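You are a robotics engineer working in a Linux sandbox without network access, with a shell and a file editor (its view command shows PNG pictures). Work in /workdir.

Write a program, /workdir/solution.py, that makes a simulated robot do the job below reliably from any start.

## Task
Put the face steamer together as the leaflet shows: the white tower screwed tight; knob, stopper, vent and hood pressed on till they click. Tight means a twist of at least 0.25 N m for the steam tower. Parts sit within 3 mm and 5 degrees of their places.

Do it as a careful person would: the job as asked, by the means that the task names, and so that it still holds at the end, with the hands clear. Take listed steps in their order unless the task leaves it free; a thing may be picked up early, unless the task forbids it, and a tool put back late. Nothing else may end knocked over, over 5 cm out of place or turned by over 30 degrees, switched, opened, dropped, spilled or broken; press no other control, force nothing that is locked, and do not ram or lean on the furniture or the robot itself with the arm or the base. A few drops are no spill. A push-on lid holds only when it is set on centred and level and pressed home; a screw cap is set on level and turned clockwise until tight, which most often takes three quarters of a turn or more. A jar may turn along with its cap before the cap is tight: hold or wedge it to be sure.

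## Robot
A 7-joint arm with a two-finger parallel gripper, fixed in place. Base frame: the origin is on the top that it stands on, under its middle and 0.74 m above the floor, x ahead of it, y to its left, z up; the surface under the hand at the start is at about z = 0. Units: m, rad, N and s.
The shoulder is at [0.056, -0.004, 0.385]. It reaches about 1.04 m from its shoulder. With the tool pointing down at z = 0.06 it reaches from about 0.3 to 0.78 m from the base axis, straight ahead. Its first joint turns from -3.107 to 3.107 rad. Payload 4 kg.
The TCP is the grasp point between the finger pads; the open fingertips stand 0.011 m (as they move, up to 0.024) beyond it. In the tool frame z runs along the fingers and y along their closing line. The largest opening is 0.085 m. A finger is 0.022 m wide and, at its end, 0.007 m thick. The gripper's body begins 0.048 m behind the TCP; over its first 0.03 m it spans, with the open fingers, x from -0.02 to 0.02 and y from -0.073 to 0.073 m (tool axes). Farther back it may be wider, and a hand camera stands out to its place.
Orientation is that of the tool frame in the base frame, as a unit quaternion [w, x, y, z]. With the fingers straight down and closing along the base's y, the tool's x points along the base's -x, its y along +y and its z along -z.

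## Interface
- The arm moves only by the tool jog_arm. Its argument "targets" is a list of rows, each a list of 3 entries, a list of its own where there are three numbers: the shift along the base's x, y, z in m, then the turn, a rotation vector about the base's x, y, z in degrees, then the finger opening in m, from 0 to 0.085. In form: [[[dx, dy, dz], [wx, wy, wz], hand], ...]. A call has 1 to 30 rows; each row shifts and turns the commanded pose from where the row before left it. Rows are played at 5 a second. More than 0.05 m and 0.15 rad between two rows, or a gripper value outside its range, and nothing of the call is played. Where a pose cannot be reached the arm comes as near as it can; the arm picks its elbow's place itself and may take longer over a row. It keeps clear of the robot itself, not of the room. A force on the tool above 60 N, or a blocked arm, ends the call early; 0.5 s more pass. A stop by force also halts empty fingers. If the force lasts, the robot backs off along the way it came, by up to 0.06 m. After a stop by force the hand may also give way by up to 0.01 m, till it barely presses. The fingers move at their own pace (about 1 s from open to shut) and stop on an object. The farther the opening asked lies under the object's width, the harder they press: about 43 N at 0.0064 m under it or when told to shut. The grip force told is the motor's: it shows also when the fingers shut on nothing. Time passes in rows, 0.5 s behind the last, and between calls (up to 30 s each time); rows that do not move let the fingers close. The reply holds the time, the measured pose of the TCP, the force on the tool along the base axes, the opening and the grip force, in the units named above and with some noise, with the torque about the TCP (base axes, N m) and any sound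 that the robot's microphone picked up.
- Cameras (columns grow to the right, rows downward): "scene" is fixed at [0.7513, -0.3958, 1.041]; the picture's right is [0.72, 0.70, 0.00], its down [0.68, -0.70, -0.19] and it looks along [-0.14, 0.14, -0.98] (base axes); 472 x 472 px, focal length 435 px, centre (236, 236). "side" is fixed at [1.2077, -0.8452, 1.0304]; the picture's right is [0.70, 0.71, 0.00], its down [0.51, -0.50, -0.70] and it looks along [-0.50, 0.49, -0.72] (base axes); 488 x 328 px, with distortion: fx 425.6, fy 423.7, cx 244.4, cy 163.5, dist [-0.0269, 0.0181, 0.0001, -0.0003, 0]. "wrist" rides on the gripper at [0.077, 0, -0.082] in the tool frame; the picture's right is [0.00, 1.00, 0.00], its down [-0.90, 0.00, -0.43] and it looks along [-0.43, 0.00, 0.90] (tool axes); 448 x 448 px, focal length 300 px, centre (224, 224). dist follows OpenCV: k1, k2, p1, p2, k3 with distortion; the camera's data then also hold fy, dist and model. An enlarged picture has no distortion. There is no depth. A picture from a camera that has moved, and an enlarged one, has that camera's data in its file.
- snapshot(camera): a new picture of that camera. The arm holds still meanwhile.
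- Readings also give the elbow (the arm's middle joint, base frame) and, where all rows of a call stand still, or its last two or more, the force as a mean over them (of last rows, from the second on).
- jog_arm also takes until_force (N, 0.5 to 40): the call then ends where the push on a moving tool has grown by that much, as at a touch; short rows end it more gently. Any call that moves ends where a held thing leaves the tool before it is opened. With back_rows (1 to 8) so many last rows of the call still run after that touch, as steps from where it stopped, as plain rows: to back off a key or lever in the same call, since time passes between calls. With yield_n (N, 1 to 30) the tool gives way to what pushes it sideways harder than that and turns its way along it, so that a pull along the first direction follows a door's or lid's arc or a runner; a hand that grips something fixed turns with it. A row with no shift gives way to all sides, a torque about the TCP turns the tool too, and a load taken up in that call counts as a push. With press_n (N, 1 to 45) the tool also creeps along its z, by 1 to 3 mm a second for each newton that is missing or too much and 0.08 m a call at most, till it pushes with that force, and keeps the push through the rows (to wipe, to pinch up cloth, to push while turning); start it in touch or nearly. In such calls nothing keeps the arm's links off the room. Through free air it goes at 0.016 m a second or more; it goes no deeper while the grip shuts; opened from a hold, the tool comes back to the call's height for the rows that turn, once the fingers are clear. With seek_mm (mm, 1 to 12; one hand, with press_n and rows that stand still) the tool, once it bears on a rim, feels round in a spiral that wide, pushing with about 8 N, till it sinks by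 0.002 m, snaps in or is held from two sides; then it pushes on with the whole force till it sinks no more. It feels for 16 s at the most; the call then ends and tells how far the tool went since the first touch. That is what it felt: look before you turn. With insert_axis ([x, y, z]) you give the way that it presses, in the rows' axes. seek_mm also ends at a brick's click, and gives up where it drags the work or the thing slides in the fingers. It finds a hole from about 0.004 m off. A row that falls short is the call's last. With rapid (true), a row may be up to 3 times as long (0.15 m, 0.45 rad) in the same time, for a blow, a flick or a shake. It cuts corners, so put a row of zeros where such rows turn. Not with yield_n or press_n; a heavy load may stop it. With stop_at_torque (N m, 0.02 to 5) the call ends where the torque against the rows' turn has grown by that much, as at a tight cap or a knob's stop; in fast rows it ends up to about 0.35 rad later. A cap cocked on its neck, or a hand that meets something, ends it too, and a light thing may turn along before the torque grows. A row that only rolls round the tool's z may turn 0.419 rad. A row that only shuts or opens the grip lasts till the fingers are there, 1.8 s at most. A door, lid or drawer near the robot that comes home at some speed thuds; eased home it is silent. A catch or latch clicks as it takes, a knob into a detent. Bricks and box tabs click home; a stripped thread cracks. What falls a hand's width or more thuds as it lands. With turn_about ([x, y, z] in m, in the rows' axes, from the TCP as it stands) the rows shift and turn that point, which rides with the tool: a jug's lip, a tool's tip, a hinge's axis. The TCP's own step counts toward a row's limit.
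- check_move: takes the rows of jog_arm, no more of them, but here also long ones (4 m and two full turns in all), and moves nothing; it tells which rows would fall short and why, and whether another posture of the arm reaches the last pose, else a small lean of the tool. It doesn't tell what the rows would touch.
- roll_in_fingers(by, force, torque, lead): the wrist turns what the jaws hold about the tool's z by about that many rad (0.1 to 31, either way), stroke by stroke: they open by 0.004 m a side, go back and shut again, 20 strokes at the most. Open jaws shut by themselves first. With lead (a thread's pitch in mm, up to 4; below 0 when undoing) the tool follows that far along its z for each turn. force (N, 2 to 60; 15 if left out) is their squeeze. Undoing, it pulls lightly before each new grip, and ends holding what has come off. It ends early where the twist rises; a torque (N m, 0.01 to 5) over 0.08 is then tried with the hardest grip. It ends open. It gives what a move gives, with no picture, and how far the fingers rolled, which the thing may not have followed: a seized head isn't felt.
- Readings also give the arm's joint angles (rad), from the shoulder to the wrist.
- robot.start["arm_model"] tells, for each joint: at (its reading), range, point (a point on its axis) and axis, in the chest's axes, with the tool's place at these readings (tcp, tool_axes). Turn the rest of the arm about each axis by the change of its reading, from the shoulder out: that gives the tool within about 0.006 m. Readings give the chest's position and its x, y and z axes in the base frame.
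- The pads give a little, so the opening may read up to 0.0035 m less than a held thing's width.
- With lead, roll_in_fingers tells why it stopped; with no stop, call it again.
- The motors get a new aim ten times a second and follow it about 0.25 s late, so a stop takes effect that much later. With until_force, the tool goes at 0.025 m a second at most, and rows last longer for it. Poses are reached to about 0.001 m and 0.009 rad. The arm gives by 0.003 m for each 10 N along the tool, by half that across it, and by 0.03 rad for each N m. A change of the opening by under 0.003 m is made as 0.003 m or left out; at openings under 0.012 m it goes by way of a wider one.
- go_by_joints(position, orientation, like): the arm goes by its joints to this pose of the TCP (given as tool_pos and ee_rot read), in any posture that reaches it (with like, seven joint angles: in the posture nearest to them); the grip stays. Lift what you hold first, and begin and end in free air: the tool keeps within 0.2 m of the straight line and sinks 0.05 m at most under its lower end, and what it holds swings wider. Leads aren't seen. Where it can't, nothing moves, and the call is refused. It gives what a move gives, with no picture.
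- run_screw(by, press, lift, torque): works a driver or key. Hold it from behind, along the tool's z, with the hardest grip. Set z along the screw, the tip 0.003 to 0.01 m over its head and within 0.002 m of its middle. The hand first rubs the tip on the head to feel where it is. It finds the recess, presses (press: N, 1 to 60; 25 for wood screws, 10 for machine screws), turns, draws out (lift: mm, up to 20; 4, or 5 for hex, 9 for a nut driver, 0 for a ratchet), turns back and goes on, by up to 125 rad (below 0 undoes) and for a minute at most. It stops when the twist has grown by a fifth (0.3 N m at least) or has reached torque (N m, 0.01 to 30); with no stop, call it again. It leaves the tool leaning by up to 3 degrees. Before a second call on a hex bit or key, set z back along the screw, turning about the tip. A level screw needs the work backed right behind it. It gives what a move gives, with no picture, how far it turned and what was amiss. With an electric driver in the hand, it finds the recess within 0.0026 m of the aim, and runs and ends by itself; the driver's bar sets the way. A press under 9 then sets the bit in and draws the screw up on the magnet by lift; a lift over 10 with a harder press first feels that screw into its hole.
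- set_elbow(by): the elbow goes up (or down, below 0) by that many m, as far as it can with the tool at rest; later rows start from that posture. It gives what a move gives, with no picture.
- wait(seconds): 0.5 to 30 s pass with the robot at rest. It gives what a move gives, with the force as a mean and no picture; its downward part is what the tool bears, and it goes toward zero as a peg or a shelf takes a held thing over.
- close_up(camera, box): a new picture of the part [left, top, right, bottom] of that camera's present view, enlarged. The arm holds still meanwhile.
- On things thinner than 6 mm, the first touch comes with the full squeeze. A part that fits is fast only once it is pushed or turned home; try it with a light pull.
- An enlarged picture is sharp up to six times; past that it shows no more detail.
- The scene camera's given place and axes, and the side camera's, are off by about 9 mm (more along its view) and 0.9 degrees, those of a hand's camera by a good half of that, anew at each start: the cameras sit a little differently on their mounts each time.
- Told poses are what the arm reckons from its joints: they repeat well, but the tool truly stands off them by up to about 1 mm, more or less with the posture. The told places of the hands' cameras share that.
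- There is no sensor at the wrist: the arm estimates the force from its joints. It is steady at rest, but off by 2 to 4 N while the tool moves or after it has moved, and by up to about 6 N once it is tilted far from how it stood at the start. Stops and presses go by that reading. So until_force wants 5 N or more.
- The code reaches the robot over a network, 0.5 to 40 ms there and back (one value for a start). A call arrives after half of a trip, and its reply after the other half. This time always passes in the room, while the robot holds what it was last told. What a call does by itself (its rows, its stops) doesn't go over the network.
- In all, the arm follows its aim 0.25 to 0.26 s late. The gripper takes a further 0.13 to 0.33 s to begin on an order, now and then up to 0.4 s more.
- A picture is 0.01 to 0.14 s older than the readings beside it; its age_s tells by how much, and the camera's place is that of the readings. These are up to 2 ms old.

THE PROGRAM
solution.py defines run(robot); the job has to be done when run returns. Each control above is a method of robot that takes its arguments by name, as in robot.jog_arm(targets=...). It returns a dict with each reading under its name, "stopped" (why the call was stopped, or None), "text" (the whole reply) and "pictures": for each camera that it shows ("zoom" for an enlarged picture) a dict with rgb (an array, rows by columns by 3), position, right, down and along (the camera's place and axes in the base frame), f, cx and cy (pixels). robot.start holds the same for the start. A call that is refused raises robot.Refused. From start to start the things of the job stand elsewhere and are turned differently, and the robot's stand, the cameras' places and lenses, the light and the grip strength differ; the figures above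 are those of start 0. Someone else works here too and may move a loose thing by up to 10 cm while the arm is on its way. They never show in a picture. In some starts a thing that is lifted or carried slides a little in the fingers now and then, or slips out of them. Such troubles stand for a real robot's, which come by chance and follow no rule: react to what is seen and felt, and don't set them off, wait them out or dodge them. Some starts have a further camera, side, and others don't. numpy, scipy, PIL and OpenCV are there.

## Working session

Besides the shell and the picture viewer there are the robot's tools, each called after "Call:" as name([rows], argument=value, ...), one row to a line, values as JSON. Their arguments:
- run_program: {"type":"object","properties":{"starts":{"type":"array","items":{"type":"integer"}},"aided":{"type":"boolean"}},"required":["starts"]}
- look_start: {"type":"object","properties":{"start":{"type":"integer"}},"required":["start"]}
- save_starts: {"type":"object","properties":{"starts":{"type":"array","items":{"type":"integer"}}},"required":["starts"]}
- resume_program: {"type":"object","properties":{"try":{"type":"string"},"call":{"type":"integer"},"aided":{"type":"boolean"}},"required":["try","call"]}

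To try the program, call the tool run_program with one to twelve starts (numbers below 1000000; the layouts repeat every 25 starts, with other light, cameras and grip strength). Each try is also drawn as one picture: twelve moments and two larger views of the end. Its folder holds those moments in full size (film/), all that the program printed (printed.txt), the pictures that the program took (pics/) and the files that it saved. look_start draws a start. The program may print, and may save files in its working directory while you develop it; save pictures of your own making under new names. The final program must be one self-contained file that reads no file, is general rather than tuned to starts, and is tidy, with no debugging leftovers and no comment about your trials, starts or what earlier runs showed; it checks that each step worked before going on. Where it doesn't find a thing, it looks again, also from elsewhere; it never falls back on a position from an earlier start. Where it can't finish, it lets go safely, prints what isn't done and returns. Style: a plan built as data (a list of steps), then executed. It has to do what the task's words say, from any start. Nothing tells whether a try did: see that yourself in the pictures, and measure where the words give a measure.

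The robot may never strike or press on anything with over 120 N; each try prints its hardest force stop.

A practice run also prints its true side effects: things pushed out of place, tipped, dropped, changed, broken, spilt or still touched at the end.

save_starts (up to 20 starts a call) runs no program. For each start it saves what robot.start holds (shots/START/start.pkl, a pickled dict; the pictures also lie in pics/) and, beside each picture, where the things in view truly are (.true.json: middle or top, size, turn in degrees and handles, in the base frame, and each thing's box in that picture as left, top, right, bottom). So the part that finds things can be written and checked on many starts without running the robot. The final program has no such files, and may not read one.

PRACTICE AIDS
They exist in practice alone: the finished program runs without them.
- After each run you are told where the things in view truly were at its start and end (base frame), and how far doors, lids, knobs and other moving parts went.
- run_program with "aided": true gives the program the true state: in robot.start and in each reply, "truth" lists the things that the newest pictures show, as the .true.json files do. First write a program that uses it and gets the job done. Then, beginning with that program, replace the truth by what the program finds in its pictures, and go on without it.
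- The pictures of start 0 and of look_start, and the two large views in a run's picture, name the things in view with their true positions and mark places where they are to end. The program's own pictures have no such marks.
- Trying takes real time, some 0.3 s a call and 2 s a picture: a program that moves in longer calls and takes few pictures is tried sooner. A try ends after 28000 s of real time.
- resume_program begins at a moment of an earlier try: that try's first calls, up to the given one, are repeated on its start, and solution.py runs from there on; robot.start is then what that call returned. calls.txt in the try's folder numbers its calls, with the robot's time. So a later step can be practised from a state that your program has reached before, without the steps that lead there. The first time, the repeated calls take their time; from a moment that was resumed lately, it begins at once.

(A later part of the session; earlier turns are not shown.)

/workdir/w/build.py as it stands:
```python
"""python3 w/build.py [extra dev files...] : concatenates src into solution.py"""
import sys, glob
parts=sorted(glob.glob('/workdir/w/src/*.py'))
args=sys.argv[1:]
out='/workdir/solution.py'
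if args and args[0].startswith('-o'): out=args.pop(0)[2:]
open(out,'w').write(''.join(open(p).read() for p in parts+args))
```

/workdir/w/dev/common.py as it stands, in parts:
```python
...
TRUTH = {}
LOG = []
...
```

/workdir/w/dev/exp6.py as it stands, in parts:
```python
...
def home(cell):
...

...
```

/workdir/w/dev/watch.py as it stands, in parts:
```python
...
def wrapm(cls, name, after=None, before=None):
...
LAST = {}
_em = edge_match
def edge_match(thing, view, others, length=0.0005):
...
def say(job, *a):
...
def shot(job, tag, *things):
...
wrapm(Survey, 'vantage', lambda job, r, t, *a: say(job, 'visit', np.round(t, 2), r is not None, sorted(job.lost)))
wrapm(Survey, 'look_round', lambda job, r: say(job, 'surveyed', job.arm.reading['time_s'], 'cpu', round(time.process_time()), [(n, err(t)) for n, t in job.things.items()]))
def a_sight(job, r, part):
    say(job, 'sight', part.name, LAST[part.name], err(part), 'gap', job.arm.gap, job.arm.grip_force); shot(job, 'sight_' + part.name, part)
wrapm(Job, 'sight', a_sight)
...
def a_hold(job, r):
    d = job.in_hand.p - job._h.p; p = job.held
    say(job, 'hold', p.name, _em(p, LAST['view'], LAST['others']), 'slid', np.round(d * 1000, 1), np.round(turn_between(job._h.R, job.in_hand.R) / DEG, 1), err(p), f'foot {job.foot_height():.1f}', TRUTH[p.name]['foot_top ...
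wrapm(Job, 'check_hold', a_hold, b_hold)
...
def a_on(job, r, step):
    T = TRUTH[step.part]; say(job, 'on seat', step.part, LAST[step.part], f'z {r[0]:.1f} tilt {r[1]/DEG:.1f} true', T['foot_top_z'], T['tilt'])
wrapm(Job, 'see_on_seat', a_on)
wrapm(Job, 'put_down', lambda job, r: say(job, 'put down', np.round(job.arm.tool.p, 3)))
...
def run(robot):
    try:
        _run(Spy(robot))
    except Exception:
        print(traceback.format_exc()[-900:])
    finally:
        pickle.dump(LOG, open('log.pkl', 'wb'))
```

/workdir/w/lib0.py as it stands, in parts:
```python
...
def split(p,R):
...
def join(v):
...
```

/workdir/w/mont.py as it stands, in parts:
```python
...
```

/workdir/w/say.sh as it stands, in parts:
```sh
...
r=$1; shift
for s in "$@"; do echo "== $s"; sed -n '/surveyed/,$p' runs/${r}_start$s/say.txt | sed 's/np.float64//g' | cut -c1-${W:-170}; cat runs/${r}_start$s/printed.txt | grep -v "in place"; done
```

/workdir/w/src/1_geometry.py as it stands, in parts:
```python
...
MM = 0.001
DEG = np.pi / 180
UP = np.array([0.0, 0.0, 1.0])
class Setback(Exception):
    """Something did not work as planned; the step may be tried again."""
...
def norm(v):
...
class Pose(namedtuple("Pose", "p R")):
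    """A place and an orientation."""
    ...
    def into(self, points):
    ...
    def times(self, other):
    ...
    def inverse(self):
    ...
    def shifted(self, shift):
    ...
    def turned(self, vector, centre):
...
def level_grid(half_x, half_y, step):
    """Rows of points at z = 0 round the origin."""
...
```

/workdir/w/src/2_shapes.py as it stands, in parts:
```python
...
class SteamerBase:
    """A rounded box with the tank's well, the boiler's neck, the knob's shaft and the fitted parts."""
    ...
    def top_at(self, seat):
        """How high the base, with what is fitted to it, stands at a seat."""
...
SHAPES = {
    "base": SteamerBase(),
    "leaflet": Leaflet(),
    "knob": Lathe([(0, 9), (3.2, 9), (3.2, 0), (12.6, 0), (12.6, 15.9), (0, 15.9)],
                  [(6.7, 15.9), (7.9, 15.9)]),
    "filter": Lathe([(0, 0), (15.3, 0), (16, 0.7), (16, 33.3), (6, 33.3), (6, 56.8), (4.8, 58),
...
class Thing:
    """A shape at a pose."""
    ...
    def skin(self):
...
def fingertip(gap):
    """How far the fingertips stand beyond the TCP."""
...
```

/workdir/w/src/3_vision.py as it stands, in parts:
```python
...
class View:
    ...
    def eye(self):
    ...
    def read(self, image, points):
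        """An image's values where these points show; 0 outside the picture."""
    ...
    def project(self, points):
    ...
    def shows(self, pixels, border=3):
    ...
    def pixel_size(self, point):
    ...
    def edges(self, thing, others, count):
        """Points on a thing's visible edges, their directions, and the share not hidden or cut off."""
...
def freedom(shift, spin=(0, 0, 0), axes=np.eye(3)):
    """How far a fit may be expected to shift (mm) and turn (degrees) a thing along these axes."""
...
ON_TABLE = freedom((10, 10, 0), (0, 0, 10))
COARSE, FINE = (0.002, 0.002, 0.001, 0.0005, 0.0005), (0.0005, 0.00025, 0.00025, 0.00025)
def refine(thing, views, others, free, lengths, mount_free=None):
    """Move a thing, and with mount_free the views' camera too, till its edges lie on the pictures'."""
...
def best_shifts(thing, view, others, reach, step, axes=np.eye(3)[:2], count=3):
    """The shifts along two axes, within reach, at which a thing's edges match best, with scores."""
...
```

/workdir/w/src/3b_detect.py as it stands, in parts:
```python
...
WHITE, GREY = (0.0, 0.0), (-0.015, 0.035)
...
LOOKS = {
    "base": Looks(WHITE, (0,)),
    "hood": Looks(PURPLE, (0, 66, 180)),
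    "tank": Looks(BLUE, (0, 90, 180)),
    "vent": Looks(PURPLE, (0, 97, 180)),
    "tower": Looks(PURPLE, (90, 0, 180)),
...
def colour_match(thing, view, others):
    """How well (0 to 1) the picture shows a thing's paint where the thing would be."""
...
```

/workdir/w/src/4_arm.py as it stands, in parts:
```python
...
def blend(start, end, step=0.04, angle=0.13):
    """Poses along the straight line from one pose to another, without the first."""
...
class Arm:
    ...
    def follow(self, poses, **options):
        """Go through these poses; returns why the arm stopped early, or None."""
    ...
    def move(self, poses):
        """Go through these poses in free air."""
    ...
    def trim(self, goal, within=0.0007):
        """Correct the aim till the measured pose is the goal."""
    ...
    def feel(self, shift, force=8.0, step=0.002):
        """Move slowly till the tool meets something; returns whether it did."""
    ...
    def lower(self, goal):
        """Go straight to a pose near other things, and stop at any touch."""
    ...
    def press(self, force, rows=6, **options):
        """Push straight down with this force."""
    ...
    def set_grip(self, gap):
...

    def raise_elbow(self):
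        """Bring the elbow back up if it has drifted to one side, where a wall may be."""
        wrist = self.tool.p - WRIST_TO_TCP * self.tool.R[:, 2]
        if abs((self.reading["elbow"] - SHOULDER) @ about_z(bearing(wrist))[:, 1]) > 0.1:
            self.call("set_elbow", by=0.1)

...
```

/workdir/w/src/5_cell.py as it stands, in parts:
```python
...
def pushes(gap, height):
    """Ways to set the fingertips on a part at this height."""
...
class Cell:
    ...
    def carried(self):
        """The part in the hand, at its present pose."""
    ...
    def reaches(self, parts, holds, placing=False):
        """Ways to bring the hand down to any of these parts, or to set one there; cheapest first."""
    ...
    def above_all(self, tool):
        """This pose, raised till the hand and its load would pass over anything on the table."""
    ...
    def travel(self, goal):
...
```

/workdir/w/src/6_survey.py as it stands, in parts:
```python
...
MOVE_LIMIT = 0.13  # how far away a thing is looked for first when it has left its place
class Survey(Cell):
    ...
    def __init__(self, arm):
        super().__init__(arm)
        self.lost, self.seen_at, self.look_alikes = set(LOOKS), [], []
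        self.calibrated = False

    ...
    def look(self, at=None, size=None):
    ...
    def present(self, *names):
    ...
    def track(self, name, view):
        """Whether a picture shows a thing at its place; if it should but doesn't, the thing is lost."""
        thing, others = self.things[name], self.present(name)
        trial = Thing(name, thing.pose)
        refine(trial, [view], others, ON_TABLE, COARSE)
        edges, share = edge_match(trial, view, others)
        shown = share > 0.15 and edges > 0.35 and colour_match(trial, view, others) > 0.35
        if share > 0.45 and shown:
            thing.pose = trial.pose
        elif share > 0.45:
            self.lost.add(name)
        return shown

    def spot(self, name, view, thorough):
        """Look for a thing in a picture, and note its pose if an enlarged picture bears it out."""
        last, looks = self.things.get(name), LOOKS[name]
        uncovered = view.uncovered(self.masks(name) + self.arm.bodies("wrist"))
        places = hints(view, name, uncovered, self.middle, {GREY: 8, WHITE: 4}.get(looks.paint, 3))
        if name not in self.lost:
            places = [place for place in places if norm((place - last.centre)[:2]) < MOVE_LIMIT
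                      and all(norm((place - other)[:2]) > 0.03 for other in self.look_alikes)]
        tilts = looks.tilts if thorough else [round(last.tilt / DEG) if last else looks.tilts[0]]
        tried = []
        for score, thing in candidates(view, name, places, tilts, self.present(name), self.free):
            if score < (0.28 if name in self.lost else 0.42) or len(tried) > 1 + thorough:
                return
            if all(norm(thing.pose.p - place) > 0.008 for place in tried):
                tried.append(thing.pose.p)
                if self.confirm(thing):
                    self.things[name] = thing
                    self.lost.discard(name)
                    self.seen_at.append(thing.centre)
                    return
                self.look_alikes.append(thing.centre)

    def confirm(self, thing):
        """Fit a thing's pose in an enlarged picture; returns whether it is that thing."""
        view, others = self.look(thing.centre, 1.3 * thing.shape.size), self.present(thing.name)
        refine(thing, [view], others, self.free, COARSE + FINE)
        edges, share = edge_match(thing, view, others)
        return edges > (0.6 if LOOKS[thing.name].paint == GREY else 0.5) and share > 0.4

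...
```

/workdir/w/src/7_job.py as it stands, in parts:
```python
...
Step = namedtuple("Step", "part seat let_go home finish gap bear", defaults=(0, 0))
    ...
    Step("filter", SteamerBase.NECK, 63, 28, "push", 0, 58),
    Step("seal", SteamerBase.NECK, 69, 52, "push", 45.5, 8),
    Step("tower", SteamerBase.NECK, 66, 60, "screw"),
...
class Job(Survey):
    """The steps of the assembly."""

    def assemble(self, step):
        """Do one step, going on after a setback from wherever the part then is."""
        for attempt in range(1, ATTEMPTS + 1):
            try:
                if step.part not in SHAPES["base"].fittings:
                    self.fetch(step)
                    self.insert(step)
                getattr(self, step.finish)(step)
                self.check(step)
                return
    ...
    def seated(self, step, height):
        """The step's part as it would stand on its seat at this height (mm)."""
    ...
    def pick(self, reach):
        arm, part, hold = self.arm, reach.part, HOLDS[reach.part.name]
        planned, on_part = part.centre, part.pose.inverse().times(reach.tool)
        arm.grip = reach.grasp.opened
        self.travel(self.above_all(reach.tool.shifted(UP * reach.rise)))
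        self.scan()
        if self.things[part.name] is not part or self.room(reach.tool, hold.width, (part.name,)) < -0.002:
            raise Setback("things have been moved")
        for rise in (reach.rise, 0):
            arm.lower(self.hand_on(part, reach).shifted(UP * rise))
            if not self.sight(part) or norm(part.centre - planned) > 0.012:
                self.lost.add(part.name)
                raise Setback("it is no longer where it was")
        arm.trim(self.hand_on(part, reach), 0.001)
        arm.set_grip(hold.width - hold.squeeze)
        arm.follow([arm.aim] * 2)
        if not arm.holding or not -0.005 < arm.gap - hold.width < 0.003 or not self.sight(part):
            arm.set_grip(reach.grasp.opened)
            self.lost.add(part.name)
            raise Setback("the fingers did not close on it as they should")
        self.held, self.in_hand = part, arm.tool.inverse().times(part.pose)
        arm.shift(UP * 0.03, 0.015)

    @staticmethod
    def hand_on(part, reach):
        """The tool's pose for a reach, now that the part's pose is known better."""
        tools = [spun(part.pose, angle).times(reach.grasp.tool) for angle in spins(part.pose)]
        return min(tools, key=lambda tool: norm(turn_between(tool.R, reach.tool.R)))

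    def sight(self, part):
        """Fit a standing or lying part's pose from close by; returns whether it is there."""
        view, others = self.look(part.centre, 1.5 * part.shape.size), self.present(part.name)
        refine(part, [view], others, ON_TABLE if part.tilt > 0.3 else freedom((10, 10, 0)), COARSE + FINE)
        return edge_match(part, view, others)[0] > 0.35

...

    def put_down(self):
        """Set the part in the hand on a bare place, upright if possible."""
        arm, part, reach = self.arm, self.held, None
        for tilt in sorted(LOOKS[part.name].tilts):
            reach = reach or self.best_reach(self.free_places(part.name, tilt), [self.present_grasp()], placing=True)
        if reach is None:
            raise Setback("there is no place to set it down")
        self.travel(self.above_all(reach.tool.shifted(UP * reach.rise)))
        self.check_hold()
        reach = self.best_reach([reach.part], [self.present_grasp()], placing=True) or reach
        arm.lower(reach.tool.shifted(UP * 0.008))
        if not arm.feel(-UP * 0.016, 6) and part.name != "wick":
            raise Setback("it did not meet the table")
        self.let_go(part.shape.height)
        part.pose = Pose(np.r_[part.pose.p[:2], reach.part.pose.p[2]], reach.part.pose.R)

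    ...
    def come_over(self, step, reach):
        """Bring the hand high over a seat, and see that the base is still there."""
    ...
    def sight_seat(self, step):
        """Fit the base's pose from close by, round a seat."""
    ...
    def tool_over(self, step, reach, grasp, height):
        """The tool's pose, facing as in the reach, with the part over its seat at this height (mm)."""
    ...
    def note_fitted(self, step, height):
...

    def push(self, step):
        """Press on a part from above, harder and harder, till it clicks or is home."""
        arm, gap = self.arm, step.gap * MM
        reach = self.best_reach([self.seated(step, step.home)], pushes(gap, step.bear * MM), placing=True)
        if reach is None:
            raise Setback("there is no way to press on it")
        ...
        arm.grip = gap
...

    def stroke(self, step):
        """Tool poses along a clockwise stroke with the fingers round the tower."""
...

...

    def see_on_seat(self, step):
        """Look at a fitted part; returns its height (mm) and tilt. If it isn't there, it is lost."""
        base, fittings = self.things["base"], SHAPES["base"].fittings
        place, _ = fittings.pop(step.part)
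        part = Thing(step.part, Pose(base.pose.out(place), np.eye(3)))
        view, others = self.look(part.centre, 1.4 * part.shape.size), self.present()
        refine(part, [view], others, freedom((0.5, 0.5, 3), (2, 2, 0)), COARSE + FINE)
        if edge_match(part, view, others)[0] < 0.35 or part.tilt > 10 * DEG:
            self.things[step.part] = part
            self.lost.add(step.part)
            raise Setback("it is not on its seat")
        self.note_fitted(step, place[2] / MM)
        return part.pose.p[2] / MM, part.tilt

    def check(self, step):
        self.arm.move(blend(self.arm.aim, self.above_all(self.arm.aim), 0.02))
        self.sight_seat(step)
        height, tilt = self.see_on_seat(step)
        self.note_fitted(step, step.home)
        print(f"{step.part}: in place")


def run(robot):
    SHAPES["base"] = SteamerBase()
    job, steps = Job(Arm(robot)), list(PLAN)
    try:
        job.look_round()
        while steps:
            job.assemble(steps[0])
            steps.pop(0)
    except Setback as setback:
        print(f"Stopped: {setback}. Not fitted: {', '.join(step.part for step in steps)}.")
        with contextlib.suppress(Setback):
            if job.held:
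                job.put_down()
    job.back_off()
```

```bash
cd /workdir; sed -n '166,188p' runs/030_start8/trace.txt | grep -v "close_up\|snapshot" | sed 's/ q\[[^]]*\]//; s/jog_arm//; s/insert_axis...........//' | cut -c1-230; echo; sed -n '330,332p' runs/030_start0/trace.txt | sed 's/ q\[[^]]*\]//' | cut -c1-200; ls runs/030_start8/*seal*; python3 w/mont.py w/a.png 4 0.45 runs/030_start8/0170* runs/030_start8/0176* runs/030_start8/0193* runs/030_start8/0212* runs/030_start8/0231* runs/030_start8/0404* runs/030_start8/0414* runs/030_start0/0318*
```

```text
166  1 [-0.2  0.2 -8. ] 0.0 {'until_force': 9} | t197.4 p[563.1 158.  116.9] F[0.1, -0.3, -0.5] M[0.19, -0.1, 0.21] g0.0084 57.4 []
167  1 [-0.5 -0.2  0.6] 0.0  | t198.1 p[563.  156.8 118.2] F[0.3, -0.2, -0.8] M[0.18, -0.02, 0.15] g0.0084 57.3 []
168  1 [-0.5  0.6 -0.4] 0.0  | t198.8 p[562.1 158.  118. ] F[0.5, -0.3, -0.9] M[0.19, 0.03, 0.17] g0.0084 56.9 []
169  13 [  0.    0.  -24.2] 0.0 {'until_force': 6} | t202.0 p[562.6 158.2  97.1] F[0.5, -0.6, 0.3] M[0.13, 0.05, 0.2] g0.0084 56.6 ['stopped in row 13: the force on the tool changed by as much as was asked; the commanded pose now 
171  1 [0. 0. 0.] 0.0129  | t204.3 p[562.1 159.6  97.5] F[-0.5, 2.0, -0.6] M[0.13, 0.07, 0.05] g0.0128 0.1 ['mean force: [-0.2, 1.31, -0.22]']
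172  2 [ 0.  0. 30.] 0.0129  | t205.2 p[563.  157.9 128. ] F[1.3, -1.1, -1.6] M[0.32, 0.15, 0.08] g0.0132 0.1 []
173  1 [0.  0.  4.1] 0.0129  | t206.0 p[562.4 157.9 131.8] F[1.7, -1.6, -1.5] M[0.33, 0.26, 0.05] g0.0132 0.0 []
174  3 [  4.7 -23.3  -0.1] 0.0455  | t207.8 p[567.2 134.3 131.4] F[0.4, -1.9, -1.6] M[0.28, 0.15, -0.01] g0.046 0.1 []
178  2 [  0.4   0.5 -17.7] 0.0455 {'until_force': 9} | t209.9 p[566.9 135.3 113.3] F[0.5, -1.0, -1.2] M[0.31, 0.08, 0.15] g0.046 0.1 []
179  1 [0.6 0.  0.1] 0.0455  | t210.7 p[568.  135.1 113.9] F[0.4, -1.0, -1.3] M[0.25, 0.11, 0.09] g0.046 0.1 []
180  19 [  0.    0.  -37.5] 0.0455 {'until_force': 6} | t213.2 p[568.1 135.   99.8] F[-0.7, -1.8, -0.3] M[0.29, -0.02, 0.01] g0.046 0.3 ['stopped in row 10: the force on the tool changed by as much as was asked; the commanded pose
181  6 [0. 0. 0.] 0.0455 {'press_n': 15, '1], 'yield_n': 3} | t214.9 p[569.9 134.7  96.8] F[-2.8, -3.0, 15.4] M[0.17, 0.19, 0.06] g0.046 3.7 ['mean force: [-2.18, -2.82, 12.25]']
182  6 [0. 0. 0.] 0.0455 {'press_n': 15, '1], 'yield_n': 3} | t216.6 p[571.1 133.4  96.9] F[0.2, -2.7, 1.5] M[0.29, 0.12, 0.04] g0.0451 0.0 ['mean force: [-2.33, -3.48, 14.64]', 'stopped in row 6: the held thing left the tool; the
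183  6 [0. 0. 0.] 0.0455 {'press_n': 25, '1], 'yield_n': 3} | t218.3 p[571.3 133.8  95.9] F[-3.0, -3.3, 23.1] M[0.21, 0.28, 0.08] g0.0464 6.1 ['mean force: [-4.2, -3.47, 19.78]']
184  6 [0. 0. 0.] 0.0455 {'press_n': 35, '1], 'yield_n': 3} | t220.0 p[571.8 132.6  95.3] F[-1.3, -3.9, 33.1] M[0.23, 0.26, 0.05] g0.0473 11.5 ['mean force: [-2.88, -4.06, 32.28]']
185  6 [0. 0. 0.] 0.0455 {'press_n': 45, '1], 'yield_n': 3} | t222.2 p[572.3 132.4  94.8] F[-2.0, -3.2, 44.3] M[0.17, 0.25, 0.08] g0.0475 18.5 ['mean force: [-2.57, -3.87, 43.61]']
186  6 [ 0.  0. -3.] 0.0455  | t224.0 p[572.4 132.3  94.7] F[-3.7, -3.9, 50.2] M[0.26, 0.37, 0.13] g0.048 20.4 ['mean force: [-3.75, -3.85, 50.14]']
187  5 [0. 0. 0.] 0.0455 {'press_n': 2, '1]} | t225.4 p[569.7 128.3  97.4] F[-1.8, -5.0, 2.4] M[-0.15, -0.03, 0.0] g0.0361 2.4 ['mean force: [4.5, -1.03, 23.73]', 'stopped in row 5: the held thing left the tool; the commanded pose
188  3 [ 0.  0. 30.] 0.0455  | t226.5 p[569.1 131.5 126.2] F[-0.6, -0.6, -1.6] M[0.18, 0.0, -0.02] g0.046 0.2 []

330 jog_arm 1 [1.2 0.2 0.4] 0.043  | t445.4 p[354.2  20.1  50.7] F[-0.2, 0.6, 2.3] M[0.12, -0.05, 0.12] g0.0432 0.0 []
331 jog_arm 1 [0. 0. 0.] 0.02  | t446.7 p[354.3  20.2  51.2] F[-0.2, 0.8, 2.2] M[0.09, -0.04, 0.11] g0.0168 27.8 ['mean force: [-0.23, 0.67, 2.6]']
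332 jog_arm 2 [0. 0. 0.] 0.02  | t447.6 p[354.2  20.2  51.1] F[-0.3, 0.7, 2.1] M[0.11, -0.05, 0.1] g0.0232 0.8 ['mean force: [-0.2, 0.76, 2.31]', 'stopped in row 2: the held thing left the tool; the c
runs/030_start8/0046_confirm_seal.jpg
runs/030_start8/0153_sight_seal.jpg
runs/030_start8/0155_sight_seal.jpg
runs/030_start8/0158_sight_seal.jpg
runs/030_start8/0163_hold_seal.jpg
runs/030_start8/0165_seat_seal.jpg
runs/030_start8/0170_hold_seal.jpg
runs/030_start8/0176_seat_seal.jpg
runs/030_start8/0193_seat_seal.jpg
runs/030_start8/0212_seat_seal.jpg
runs/030_start8/0231_seat_seal.jpg
runs/030_start8/0241_seat_seal.jpg
```

View /workdir/w/a.png

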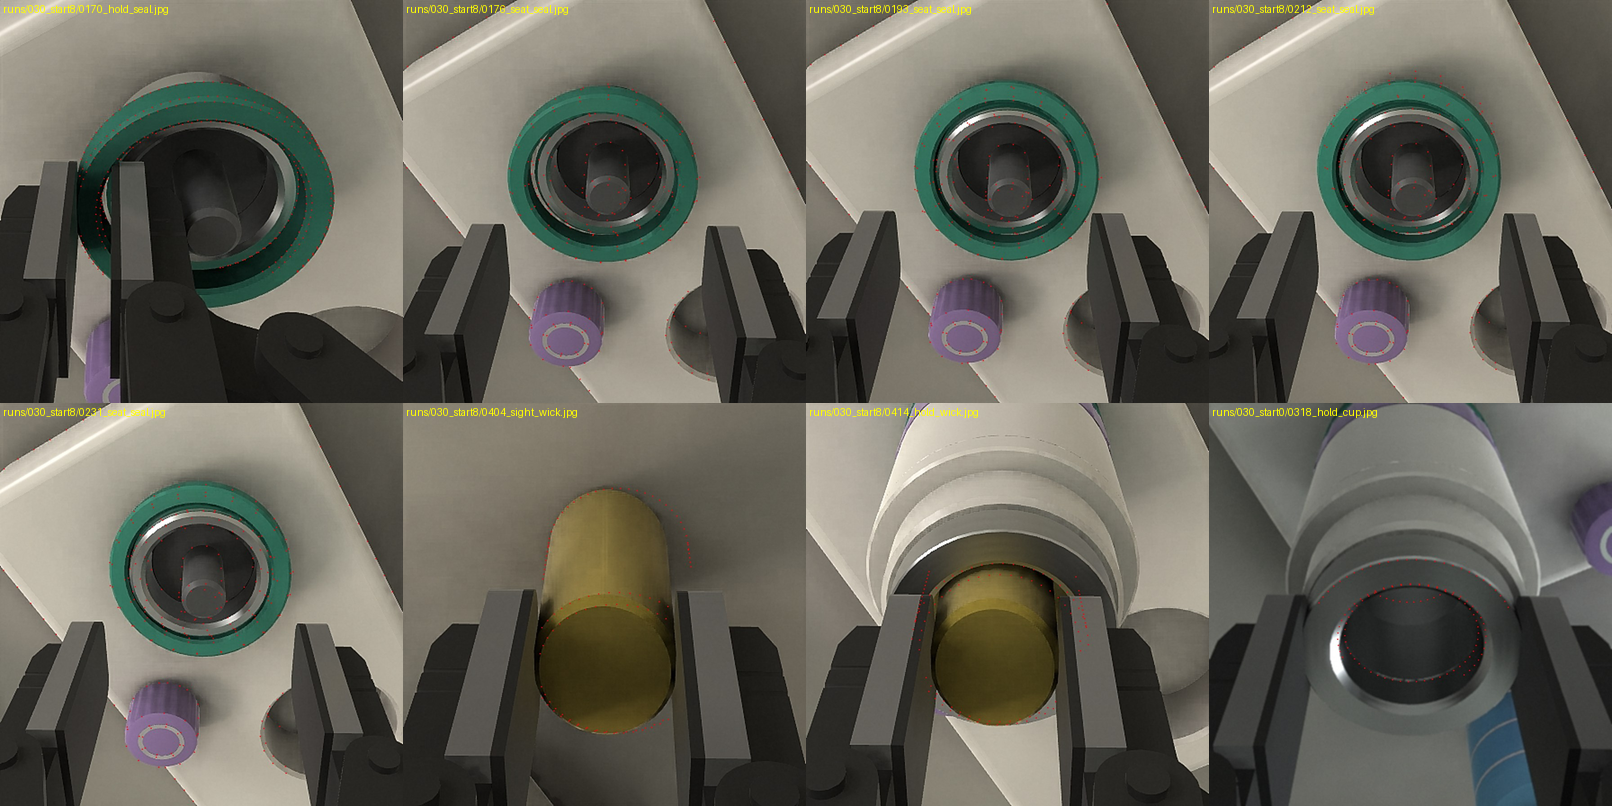

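```bash
cd /workdir; ls runs/030_start0 | grep -v jpg; python3 - <<'E'
p='w/src/7_job.py'; s=open(p).read()

s=s.replace('''Step("seal", SteamerBase.NECK, 69, 52, "push", 45.5, 8)''','''Step("seal", SteamerBase.NECK, 69, 52, "ease", 44.5, 8)''')
s=s.replace('''        planned, on_part = part.centre, part.pose.inverse().times(reach.tool)
''','''        planned = part.centre
''')
s=s.replace('''            if not self.sight(part) or norm(part.centre - planned) > 0.012:''','''            if not self.sight(part, self.look_at(part)) or norm(part.centre - planned) > 0.012:''')
a=s.index('        arm.set_grip(hold.width - hold.squeeze)\n        arm.follow([arm.aim] * 2)'); b=s.index('    @staticmethod')
s=s[:a]+'''        arm.set_grip(hold.width + 0.004)
        if not arm.close_on(hold.width, hold.squeeze) or not self.take_in_hand(part):
            arm.set_grip(reach.grasp.opened)
            self.lost.add(part.name)
            raise Setback("the fingers did not close on it as they should")
        arm.shift(UP * 0.03, 0.015)

'''+s[b:]
a=s.index('    def sight(self, part)'); b=s.index('    def put_down')
s=s[:a]+'''    def look_at(self, part):
        return self.look(part.centre, 1.3 * part.shape.size + 0.008)

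    def sight(self, part, view, free=None):
        """Fit a standing or lying part's pose from close by; returns whether it is there."""
        if free is None:
            free = ON_TABLE if part.tilt > 0.3 else freedom((10, 10, 0))
        refine(part, [view], self.present(part.name), free, COARSE + FINE)
        return edge_match(part, view, self.present(part.name))[0] > 0.3

    def take_in_hand(self, part):
        """Note how a part that has just been gripped sits in the hand; returns whether it is there."""
        tool, view, free = self.arm.tool, self.look_at(part), None
        if part.name == "wick":  # it is squeezed out of round, so its sides don't tell where it is
            part.pose = part.pose.shifted(-tool.R[:, 1] * tool.into(part.centre)[1])
            free = freedom((5, 0, 0), axes=np.column_stack([np.cross(tool.R[:, 1], UP), tool.R[:, 1], UP]))
        if not self.sight(part, view, free):
            return False
        self.held, self.in_hand = part, tool.inverse().times(part.pose)
        self.first_match, pose = self.fit_in_hand(part.pose, view)
        self.first_fit = tool.inverse().times(pose)
        return True

    def fit_in_hand(self, pose, view):
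        """How well, and at which pose near this one, a picture shows the part between the pads."""
        trial, others = Thing(self.held.name, pose), self.present(self.held.name)
        refine(trial, [view], others, freedom((3, 0, 3), (0, 4, 0), self.arm.tool.R), COARSE[2:] + FINE)
        return edge_match(trial, view, others)[0], trial.pose

    def check_hold(self):
        """Compare the part with how it looked when it was taken, and follow it if it has slid."""
        part, tool = self.carried(), self.arm.tool
        if not self.arm.holding:
            raise Setback("it has slipped out of the fingers")
        view, others = self.look_at(part), self.present(part.name)
        before = tool.times(self.first_fit)
        match, pose = self.fit_in_hand(before, view)
        pads, bar = tool.out(UP * (fingertip(self.arm.gap) - 0.008)), match + 0.1
        for swing in np.array([0, -8, 8, -18, 18, -30, 30]) * DEG if match < 0.72 * self.first_match else ():
            trial = Thing(part.name, before.turned(tool.R[:, 1] * swing, pads))
            for _, shift in best_shifts(trial, view, others, 0.014, 0.0015, tool.R.T[::2], count=2):
                fit = self.fit_in_hand(trial.pose.shifted(shift), view)
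                if fit[0] > max(match, bar):
                    match, pose = fit
        if match < 0.25:
            raise Setback("it doesn't show in the fingers")
        points = view.edges(Thing(part.name, before), others, 300)[0]
        change = pose.times(before.inverse())
        slide = norm(view.project(change.out(points)) - view.project(points)) * view.pixel_size(part.centre)
        if slide.mean() > 0.0007:
            part.pose = change.times(part.pose)
            self.in_hand, self.first_fit = tool.inverse().times(part.pose), tool.inverse().times(pose)

'''+s[b:]

a=s.index('    def push(self, step):'); b=s.index('    def stroke(')
s=s[:a]+'''    def come_to_push(self, step, reach):
        """Bring the fingertips just over a part that stands on its seat."""
        self.arm.move(blend(self.arm.aim, self.above_all(self.arm.aim), 0.02))
        self.arm.grip = reach.grasp.opened
        self.come_over(step, reach)
        self.sight_seat(step)
        top = self.see_on_seat(step).skin[:, 2].max() / MM
        over = self.tool_over(step, reach, reach.grasp, top - step.bear + 5)
        self.arm.lower(over)
        self.arm.trim(over)

    def pushed_to(self, reach):
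        """The height (mm) of the foot of the part on which the fingertips bear."""
        return self.arm.tool.times(reach.grasp.tool.inverse()).p[2] / MM

    def ways_to_push(self, step):
        holds = list(pushes(step.gap * MM, step.bear * MM))
        ways = self.reaches([self.seated(step, step.home)], holds, placing=True)
        first = next(ways, None)
        if first is None:
            raise Setback("there is no way to press on it")
        across = (way for way in ways if abs(way.tool.R[:, 1] @ first.tool.R[:, 1]) < 0.3)
        return itertools.chain([first], itertools.islice(across, 1))

    def end_push(self, step, reach):
        self.arm.press(2, 5)
        height = self.pushed_to(reach)
        self.note_fitted(step, max(height, step.home))
        self.arm.shift(UP * 0.03, 0.015)
        if height > step.home + 2:
            raise Setback(f"it stands {height - step.home:.0f} mm too high")

    def push(self, step):
        """Press on a part from above, harder and harder, till it clicks or is home."""
        arm, reach = self.arm, next(self.ways_to_push(step))
        self.come_to_push(step, reach)
        arm.feel(UP * (step.home - 5 - self.pushed_to(reach)) * MM, 6)
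        for force in (15, 25, 35, 45):
            for _ in range(6):
                before = self.pushed_to(reach)
                arm.press(force)
                if before - self.pushed_to(reach) < 1.5:
                    break
            if self.pushed_to(reach) < step.home + 1.5 and (arm.clicked or step.finish == "push"):
                break
        else:
            arm.follow([arm.aim.shifted(-UP * depth * MM) for depth in (1, 2, 3, 3, 3)])
        self.end_push(step, reach)

    def ease(self, step):
        """Work a ring down its neck a little at a time, from two sides in turn so that it can't cock."""
        arm, ways = self.arm, list(self.ways_to_push(step))
        self.come_to_push(step, ways[0])
        height, force = self.pushed_to(ways[0]) - 5, 12
        for count, reach in zip(range(12), itertools.cycle(ways)):
            if count:
                self.travel(self.above_all(reach.tool))
                over = self.tool_over(step, reach, reach.grasp, step.let_go + 4)
                arm.lower(over)
                arm.trim(over)
            goal = height - 3.5 if height > step.home + 9 else step.home - 2
            arm.feel(UP * (goal - 0.3 * force - self.pushed_to(reach)) * MM, force)
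            before, height = height, self.pushed_to(reach)
            if height < step.home + 1.5:
                break
            if before - height < 1:
                force = min(force + 7, 40)
        arm.press(force + 5)
        self.end_push(step, reach)

'''+s[b:]
s=s.replace('''            arm.set_grip(hold.width - hold.squeeze)
            if not arm.holding:
                raise''','''            if not arm.close_on(hold.width, hold.squeeze):
                arm.set_grip(hold.width + hold.play)
                raise''')

a=s.index('    def see_on_seat'); b=s.index('def run(robot)')
s=s[:a]+'''    def see_on_seat(self, step):
        """A fitted part at the height and tilt that a picture shows. If it isn't there, it is lost."""
        base, (place, _) = self.things["base"], SHAPES["base"].fittings.pop(step.part)
        expected = Thing(step.part, Pose(base.pose.out(place), np.eye(3)))
        view, others = self.look(expected.centre + UP * 0.005, 1.3 * expected.shape.size + 0.012), self.present()

        def fitted(pose):
            part = Thing(step.part, pose)
            refine(part, [view], others, freedom((0.5, 0.5, 2), (3, 3, 0)), COARSE[2:] + FINE)
            return edge_match(part, view, others)[0], part

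        match, part = fitted(expected.pose)
        bar = match + 0.1
        rise = base.shape.top_at(step.seat) - place[2]
        for lean in level_grid(10 * DEG, 10 * DEG, 10 * DEG).reshape(-1, 3) if match < 0.66 else ():
            trial = Thing(step.part, expected.pose.turned(lean, expected.centre).shifted(UP * rise / 2))
            for _, shift in best_shifts(trial, view, others, rise / 2 + 0.003, 0.0015, np.array([UP, 0 * UP]), 1):
                fit = fitted(trial.pose.shifted(shift))
                if fit[0] > max(match, bar):
                    match, part = fit
        if match < 0.35:
            self.things[step.part] = part
            self.lost.add(step.part)
            raise Setback("it is not on its seat")
        self.note_fitted(step, place[2] / MM)
        return part

    def check(self, step):
        """See that a part sits at its place. One that only rests there amiss is to be taken again."""
        self.arm.move(blend(self.arm.aim, self.above_all(self.arm.aim), 0.02))
        self.sight_seat(step)
        part = self.see_on_seat(step)
        if part.pose.p[2] / MM > step.home + 4 or part.tilt > 6 * DEG:
            if step.finish == "rest":
                del SHAPES["base"].fittings[step.part]
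                self.things[step.part] = part
            raise Setback("it does not sit right")
        self.note_fitted(step, step.home)
        print(f"{step.part}: in place")


'''+s[b:]
s=s.replace('''    """The steps of the assembly."""
''','''    """The steps of the assembly."""

    first_fit = first_match = None  # how the held part showed when it was taken
''')
open(p,'w').write(s)

p='w/src/4_arm.py'; s=open(p).read()
s=s.replace('''    def raise_elbow''','''    def close_on(self, width, squeeze):
        """Close the jaws and let them settle; returns whether they hold something of this width."""
        self.set_grip(width - squeeze)
        for _ in range(4):
            gap = self.gap
            if not self.follow([self.aim] * 2) and abs(self.gap - gap) < 0.0005:
                break
        return self.holding and -0.005 < self.gap - width < 0.003

    def raise_elbow''')
open(p,'w').write(s)

p='w/src/6_survey.py'; s=open(p).read()
s=s.replace('''        shown = share > 0.15 and edges > 0.35 and colour_match(trial, view, others) > 0.35
        if share > 0.45 and shown:
            thing.pose = trial.pose
        elif share > 0.45:
            self.lost.add(name)
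        return shown
''','''        edges *= colour_match(trial, view, others) > 0.35
        if share > 0.45 and norm(thing.centre - view.eye.p) < 0.42:
            if edges > 0.4:
                thing.pose = trial.pose
            elif edges < 0.27:
                self.lost.add(name)
        return share > 0.15 and edges > 0.4
''')
s=s.replace('''            places = [place for place in places if norm((place - last.centre)[:2]) < MOVE_LIMIT
                      and all(norm((place - other)[:2]) > 0.03 for other in self.look_alikes)]
''','''            places = [place for place in places if norm((place - last.centre)[:2]) < MOVE_LIMIT]
''')
s=s.replace("        tried = []\n","        tried, known = [], [] if thorough else self.look_alikes[name]\n")
s=s.replace('''            if all(norm(thing.pose.p - place) > 0.008 for place in tried):
                tried.append(thing.pose.p)
                if self.confirm(thing):
''','''            if all(norm(thing.centre - place) > 0.008 for place in tried + known):
                tried.append(thing.centre)
                if self.confirm(thing):
''')
s=s.replace("                self.look_alikes.append(thing.centre)\n","")
s=s.replace('''        return edges > (0.6 if LOOKS[thing.name].paint == GREY else 0.5) and share > 0.4''','''        if edges < 0.4 and share > 0.6:
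            self.look_alikes[thing.name].append(thing.centre)
        return edges > (0.6 if LOOKS[thing.name].paint == GREY else 0.5) and share > 0.4''')
s=s.replace("self.lost, self.seen_at, self.look_alikes = set(LOOKS), [], []","self.lost, self.seen_at = set(LOOKS), []\n        self.look_alikes = {name: [] for name in LOOKS}")
open(p,'w').write(s)

p='w/dev/watch.py'; s=open(p).read()
s=s.replace("def a_sight(job, r, part):\n","def a_sight(job, r, part, *a):\n    LOG[-1]['fit'] = (part.name, tuple(part.pose))\n")
s=s.replace("_em(p, LAST['view'], LAST['others']), 'slid'","np.round(_em(p, LAST['view'], LAST['others']), 2), round(job.first_match, 2), 'slid'")
s=s.replace("f'z {r[0]:.1f} tilt {r[1]/DEG:.1f} true'","f'z {r.pose.p[2] * 1000:.1f} tilt {r.tilt/DEG:.1f} true'").replace("'on seat', step.part, LAST[step.part]","'on seat', step.part, np.round(_em(r, LAST['view'], LAST['others']), 2)")
s=s.replace("wrapm(Job, 'see_on_seat', a_on)","wrapm(Job, 'see_on_seat', lambda job, r, step: (a_on(job, r, step), shot(job, 'on_' + step.part, r)))\nwrapm(Job, 'take_in_hand', lambda job, r, p: r and say(job, 'in hand', p.name, np.round(job.in_hand.p * 1000, 1), np.round((job.first_fit.p - job.in_hand.p) * 1000, 1)))")
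s=s.replace("        pickle.dump(LOG, open('log.pkl', 'wb'))","        pickle.dump(LOG, open('log.pkl', 'wb')); pickle.dump(TRUTH, open('end.pkl', 'wb'))")
open(p,'w').write(s)
E
cat > w/rep.py <<'E'
"""rep.py run [starts]: anomalies of a run"""
import sys, glob, re, os
run=sys.argv[1]
dirs=[f'/workdir/runs/{run}_start{s}' for s in sys.argv[2:]] or sorted(glob.glob(f'/workdir/runs/{run}_start*'))
nums=lambda t:[float(x) for x in re.findall(r'-?\d+\.?\d*',t)]
for d in dirs:
    L=open(d+'/say.txt').read().replace('np.float64','').split('\n'); T=open(d+'/trace.txt').read().split('\n')
    out=[]; done=[]; lo={}
    for l in L:
        w=l.split()
        if len(w)<2: continue
        e=re.search(r'err\[([^\]]*)\]',l); e=max(map(abs,nums(e.group(1)))) if e else 0
        if w[1]=='DONE': done.append(f"{w[2][:4]}{w[0]}")
        elif w[1]=='BACK' and 'None' not in l: out.append(l)
        elif w[1]=='confirm' and ((w[3]=='True' and e>12) or (w[3]=='False' and e<6 and nums(l)[2]>0.4)): out.append(l)
        elif w[1]=='leaflet' and e>15: out.append(l)
        elif w[1]=='surveyed': done.append(f"survey{w[0]}")
        elif w[1]=='sight' and (e>2 or nums(l)[1]<0.42): out.append(l)
        elif w[1]=='seat' and (e>1 or nums(l)[1]<0.45): out.append(l)
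        elif w[1]=='hold':
            sl=nums(l[l.index('slid'):l.index('err')] if 'err' in l else l[l.index('slid'):])[:6]
            if max(map(abs,sl))>0.05 or e>2: out.append(l)
        elif w[1]=='on' and 'true' in l:
            n=nums(l)
            if n[1]<0.5 or abs(n[3]-n[5]*1000)>3.1 or abs(n[4]-n[7])>3.5: out.append(l)
        elif w[1]=='PICK' and nums(l)[1]>2.2: out.append(l)
        elif w[1]=='put': done.append('put')
        elif w[1]=='twist' and w[3]=='True': done.append('Mz%.2f'%nums(l)[4])
    for t in T:
        if 'seek_mm' in t: out.append(f"[{t.split()[0]}] seek")
        if 'thud' in t or 'crack' in t or 'above 60' in t or 'blocked' in t: out.append(f"[{t.split()[0]}] "+t[t.rindex('['):][:110])
    out.sort(key=lambda l:nums(l)[0])
    print('==',os.path.basename(d),' '.join(done))
    for l in out[:int(os.environ.get('N',14))]: print('  ',re.sub(' +',' ',l)[:160])
    if len(out)>int(os.environ.get('N',14)): print('   ...',len(out))
    p=open(d+'/printed.txt').read()
    if 'Traceback' in p or 'Error' in p or 'Stopped' in p: print(p[-700:])
E
python3 w/build.py w/dev/common.py w/dev/watch.py && python3 -c "import solution"
```

```text
calls.txt
film
film.png
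log.pkl
pics
printed.txt
say.txt
solution.py
trace.txt
```

Call:
run_program(starts=[1,2,3,5,8,10], aided=true)

```text
start 1: the program ran to its end; ended at 709 s after 563 calls; force stops 0; side effects: none; picture: runs/031_start1/film.png
truly, at the start (base frame, m): steamer base middle [0.532, -0.181, 0.036], turned -5.0 degrees; scale filter middle [0.429, -0.356, 0.029], turned 95.0 degrees; teal boiler seal middle [0.3, -0.384, 0.004], turned 128.0 degrees; aroma cup middle [0.379, -0.12, 0.015], turned -86.0 degrees; lemon scent wick middle [0.39, -0.196, 0.018], turned -2.0 degrees; blue water tank middle [0.723, -0.267, 0.046], turned 24.0 degrees; timer knob middle [0.424, -0.298, 0.008], turned -80.0 degrees; steam tower middle [0.35, -0.01, 0.027], turned -22.0 degrees; purple steam vent middle [0.597, -0.309, 0.018], turned 100.0 degrees; steam hood middle [0.742, -0.089, 0.033], turned -14.0 degrees; tank stopper middle [0.719, -0.382, 0.01], turned 50.0 degrees
truly, at the end (base frame, m): steamer base middle [0.533, -0.182, 0.036], turned -5.0 degrees; scale filter middle [0.492, -0.169, 0.058], turned -168.0 degrees; teal boiler seal middle [0.492, -0.17, 0.056], turned 174.0 degrees; aroma cup middle [0.492, -0.17, 0.127], turned -101.0 degrees; lemon scent wick middle [0.492, -0.17, 0.134], turned -2.0 degrees; blue water tank middle [0.584, -0.175, 0.074], turned 25.0 degrees; timer knob middle [0.537, -0.22, 0.062], turned -65.0 degrees; steam tower middle [0.492, -0.17, 0.097], turned 135.0 degrees; purple steam vent middle [0.492, -0.17, 0.139], turned 130.0 degrees; steam hood middle [0.492, -0.17, 0.16], turned -24.0 degrees; tank stopper middle [0.584, -0.175, 0.121], turned 65.0 degrees; steamer leaflet middle [0.645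, 0.112, 0.133], turned 0.0 degrees
knob: in place
filter: the arm did not get where it should (stopped in row 9: the held thing left the tool; the commanded pose is now the measured one)
filter: in place
seal: in place
tower: in place
cup: in place
wick: in place
tank: in place
stopper: in place
vent: in place
hood: in place

start 2: the program ran to its end; ended at 695 s after 535 calls; force stops 0; side effects: none; picture: runs/031_start2/film.png
truly, at the start (base frame, m): steamer base middle [0.405, 0.196, 0.036], turned -144.0 degrees; scale filter middle [0.418, 0.002, 0.029], turned -6.0 degrees; teal boiler seal middle [0.602, 0.093, 0.004], turned -56.0 degrees; aroma cup middle [0.583, -0.025, 0.015], turned -108.0 degrees; lemon scent wick middle [0.511, -0.061, 0.018], turned 111.0 degrees; blue water tank middle [0.696, 0.509, 0.046], turned 2.0 degrees; timer knob middle [0.526, 0.135, 0.008], turned -154.0 degrees; steam tower middle [0.334, -0.1, 0.027], turned 47.0 degrees; purple steam vent middle [0.731, 0.372, 0.018], turned 131.0 degrees; steam hood middle [0.575, 0.362, 0.033], turned 40.0 degrees; tank stopper middle [0.698, 0.292, 0.01], turned -159.0 degrees; steamer leaflet middle [0.353, 0.504, 0.133], turned 46.0 degrees
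truly, at the end (base frame, m): steamer base middle [0.407, 0.197, 0.036], turned -144.0 degrees; scale filter middle [0.446, 0.215, 0.058], turned 21.0 degrees; teal boiler seal middle [0.446, 0.215, 0.056], turned -44.0 degrees; aroma cup middle [0.445, 0.215, 0.127], turned -78.0 degrees; lemon scent wick middle [0.445, 0.215, 0.134], turned 126.0 degrees; blue water tank middle [0.374, 0.158, 0.074], turned 2.0 degrees; timer knob middle [0.378, 0.222, 0.062], turned -139.0 degrees; steam tower middle [0.445, 0.215, 0.097], turned 3.0 degrees; purple steam vent middle [0.445, 0.215, 0.139], turned 131.0 degrees; steam hood middle [0.445, 0.215, 0.16], turned 39.0 degrees; tank stopper middle [0.374, 0.158, 0.121], turned -159.0 degrees; steamer leaflet middle [0.353, 0.504, 0.133], turned 46.0 degrees
knob: in place
filter: in place
seal: in place
tower: the arm did not get where it should (stopped in row 10: the held thing left the tool; the commanded pose is now the measured one)
tower: in place
cup: in place
wick: in place
tank: in place
stopper: in place
vent: in place
hood: in place

start 3: the program ran to its end; ended at 925 s after 706 calls; force stops 0; side effects: none; picture: runs/031_start3/film.png
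truly, at the start (base frame, m): steamer base middle [0.187, -0.478, 0.036], turned -50.0 degrees; scale filter middle [0.109, -0.317, 0.029], turned -34.0 degrees; teal boiler seal middle [0.051, -0.565, 0.004], turned -30.0 degrees; aroma cup middle [0.213, -0.302, 0.015], turned -91.0 degrees; lemon scent wick middle [0.08, -0.262, 0.018], turned -118.0 degrees; blue water tank middle [0.324, -0.609, 0.046], turned -19.0 degrees; timer knob middle [0.255, -0.4, 0.008], turned -159.0 degrees; steam tower middle [-0.013, -0.426, 0.027], turned 176.0 degrees; purple steam vent middle [0.101, -0.674, 0.018], turned 30.0 degrees; steam hood middle [0.499, -0.657, 0.033], turned 86.0 degrees; tank stopper middle [0.301, -0.799, 0.01], turned -114.0 degrees; steamer leaflet middle [0.534, -0.377, 0.133], turned -45.0 degrees
truly, at the end (base frame, m): steamer base middle [0.187, -0.478, 0.036], turned -50.0 degrees; scale filter middle [0.165, -0.441, 0.058], turned -33.0 degrees; teal boiler seal middle [0.166, -0.441, 0.056], turned -16.0 degrees; aroma cup middle [0.166, -0.441, 0.127], turned -105.0 degrees; lemon scent wick middle [0.167, -0.441, 0.134], turned -104.0 degrees; blue water tank middle [0.228, -0.509, 0.074], turned -34.0 degrees; timer knob middle [0.164, -0.508, 0.062], turned -113.0 degrees; steam tower middle [0.166, -0.441, 0.097], turned 67.0 degrees; purple steam vent middle [0.166, -0.441, 0.139], turned 45.0 degrees; steam hood middle [0.166, -0.441, 0.16], turned 43.0 degrees; tank stopper middle [0.228, -0.509, 0.121], turned -115.0 degrees; steamer leaflet middle [0.534, -0.377, 0.133], turned -45.0 degrees
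knob: in place
filter: in place
seal: in place
tower: the base is no longer where it was
tower: the base has been moved
tower: the base is no longer where it was
tower: the base has been moved
tower: the base is no longer where it was
tower: the base has been moved
tower: in place
cup: in place
wick: in place
tank: in place
stopper: in place
vent: in place
hood: in place

start 5: the program ran to its end; ended at 1148 s after 768 calls; force stops 0; side effects: none; picture: runs/031_start5/film.png
truly, at the start (base frame, m): steamer base middle [0.329, 0.294, 0.036], turned 112.0 degrees; scale filter middle [0.468, 0.208, 0.029], turned -141.0 degrees; teal boiler seal middle [0.35, 0.077, 0.004], turned -100.0 degrees; aroma cup middle [0.174, 0.279, 0.015], turned 17.0 degrees; lemon scent wick middle [0.185, 0.351, 0.018], turned 83.0 degrees; blue water tank middle [0.432, 0.134, 0.046], turned 79.0 degrees; timer knob middle [0.848, 0.161, 0.008], turned 44.0 degrees; steam tower middle [0.199, 0.021, 0.027], turned 11.0 degrees; purple steam vent middle [0.602, 0.159, 0.018], turned -5.0 degrees; steam hood middle [0.688, 0.35, 0.033], turned -109.0 degrees; tank stopper middle [0.645, 0.238, 0.01], turned 95.0 degrees
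truly, at the end (base frame, m): steamer base middle [0.329, 0.294, 0.036], turned 112.0 degrees; scale filter middle [0.338, 0.251, 0.058], turned -125.0 degrees; teal boiler seal middle [0.338, 0.252, 0.056], turned -77.0 degrees; aroma cup middle [0.337, 0.251, 0.127], turned -13.0 degrees; lemon scent wick middle [0.337, 0.251, 0.134], turned 53.0 degrees; blue water tank middle [0.299, 0.336, 0.074], turned 124.0 degrees; timer knob middle [0.36, 0.315, 0.062], turned 75.0 degrees; steam tower middle [0.337, 0.252, 0.097], turned -141.0 degrees; purple steam vent middle [0.337, 0.252, 0.139], turned 25.0 degrees; steam hood middle [0.337, 0.252, 0.16], turned -91.0 degrees; tank stopper middle [0.299, 0.336, 0.121], turned 141.0 degrees; steamer leaflet middle [0.595, 0.562, 0.133], turned 0.0 degrees
knob: in place
filter: in place
seal: in place
tower: in place
cup: in place
wick: in place
tank: in place
stopper: in place
vent: in place
hood: the arm did not get where it should (stopped in row 1: the held thing left the tool; the commanded pose is now the measured one)
hood: in place

start 8: the program ran to its end; ended at 690 s after 532 calls; force stops 0; side effects: none; picture: runs/031_start8/film.png
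truly, at the start (base frame, m): steamer base middle [0.532, 0.111, 0.036], turned -135.0 degrees; scale filter middle [0.756, 0.123, 0.029], turned 51.0 degrees; teal boiler seal middle [0.594, 0.431, 0.004], turned 135.0 degrees; aroma cup middle [0.589, 0.309, 0.015], turned 42.0 degrees; lemon scent wick middle [0.675, 0.121, 0.018], turned -15.0 degrees; blue water tank middle [0.345, -0.03, 0.046], turned -35.0 degrees; timer knob middle [0.297, 0.067, 0.008], turned 9.0 degrees; steam tower middle [0.667, 0.229, 0.027], turned -103.0 degrees; purple steam vent middle [0.582, -0.001, 0.018], turned -63.0 degrees; steam hood middle [0.401, 0.267, 0.033], turned 41.0 degrees; tank stopper middle [0.322, -0.176, 0.01], turned 154.0 degrees; steamer leaflet middle [0.576, -0.251, 0.133], turned -131.0 degrees
truly, at the end (base frame, m): steamer base middle [0.533, 0.111, 0.036], turned -135.0 degrees; scale filter middle [0.569, 0.135, 0.058], turned 51.0 degrees; teal boiler seal middle [0.569, 0.135, 0.056], turned 103.0 degrees; aroma cup middle [0.568, 0.134, 0.127], turned 28.0 degrees; lemon scent wick middle [0.568, 0.134, 0.134], turned -16.0 degrees; blue water tank middle [0.506, 0.068, 0.074], turned -20.0 degrees; timer knob middle [0.501, 0.132, 0.062], turned 8.0 degrees; steam tower middle [0.569, 0.135, 0.097], turned -171.0 degrees; purple steam vent middle [0.569, 0.135, 0.139], turned -34.0 degrees; steam hood middle [0.569, 0.135, 0.16], turned 11.0 degrees; tank stopper middle [0.506, 0.068, 0.121], turned -161.0 degrees; steamer leaflet middle [0.576, -0.251, 0.133], turned -131.0 degrees
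knob: in place
filter: in place
seal: in place
tower: in place
cup: in place
wick: in place
tank: in place
stopper: in place
vent: in place
hood: in place

start 10: the program ran to its end; ended at 734 s after 538 calls; force stops 0; side effects: none; picture: runs/031_start10/film.png
truly, at the start (base frame, m): steamer base middle [0.329, -0.062, 0.036], turned 74.0 degrees; scale filter middle [0.265, -0.387, 0.029], turned 7.0 degrees; teal boiler seal middle [0.263, -0.287, 0.004], turned 131.0 degrees; aroma cup middle [0.417, -0.212, 0.015], turned 42.0 degrees; lemon scent wick middle [0.453, -0.279, 0.018], turned 127.0 degrees; blue water tank middle [0.64, -0.178, 0.046], turned 79.0 degrees; timer knob middle [0.488, -0.085, 0.008], turned -55.0 degrees; steam tower middle [0.487, -0.4, 0.027], turned -41.0 degrees; purple steam vent middle [0.586, -0.389, 0.018], turned -167.0 degrees; steam hood middle [0.645, -0.061, 0.033], turned -82.0 degrees; tank stopper middle [0.807, -0.257, 0.01], turned -34.0 degrees; steamer leaflet middle [0.645, 0.112, 0.133], turned 0.0 degrees
truly, at the end (base frame, m): steamer base middle [0.33, -0.064, 0.036], turned 72.0 degrees; scale filter middle [0.31, -0.101, 0.058], turned 50.0 degrees; teal boiler seal middle [0.31, -0.101, 0.056], turned 174.0 degrees; aroma cup middle [0.309, -0.101, 0.127], turned 58.0 degrees; lemon scent wick middle [0.468, -0.1, 0.018], turned 143.0 degrees; blue water tank middle [0.64, -0.178, 0.046], turned 79.0 degrees; timer knob middle [0.368, -0.068, 0.062], turned -56.0 degrees; steam tower middle [0.309, -0.101, 0.097], turned 155.0 degrees; purple steam vent middle [0.586, -0.389, 0.018], turned -167.0 degrees; steam hood middle [0.645, -0.061, 0.033], turned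 -82.0 degrees; tank stopper middle [0.807, -0.257, 0.01], turned -34.0 degrees; steamer leaflet middle [0.645, 0.112, 0.133], turned 0.0 degrees
knob: in place
filter: in place
seal: in place
tower: in place
cup: in place
wick: the fingers did not close on it as they should
wick: the fingers did not close on it as they should
wick: the fingers did not close on it as they should
wick: the fingers did not close on it as they should
wick: the fingers did not close on it as they should
wick: the fingers did not close on it as they should
wick: the fingers did not close on it as they should
wick: the fingers did not close on it as they should
Stopped: the fingers did not close on it as they should. Not fitted: wick, tank, stopper, vent, hood.
```

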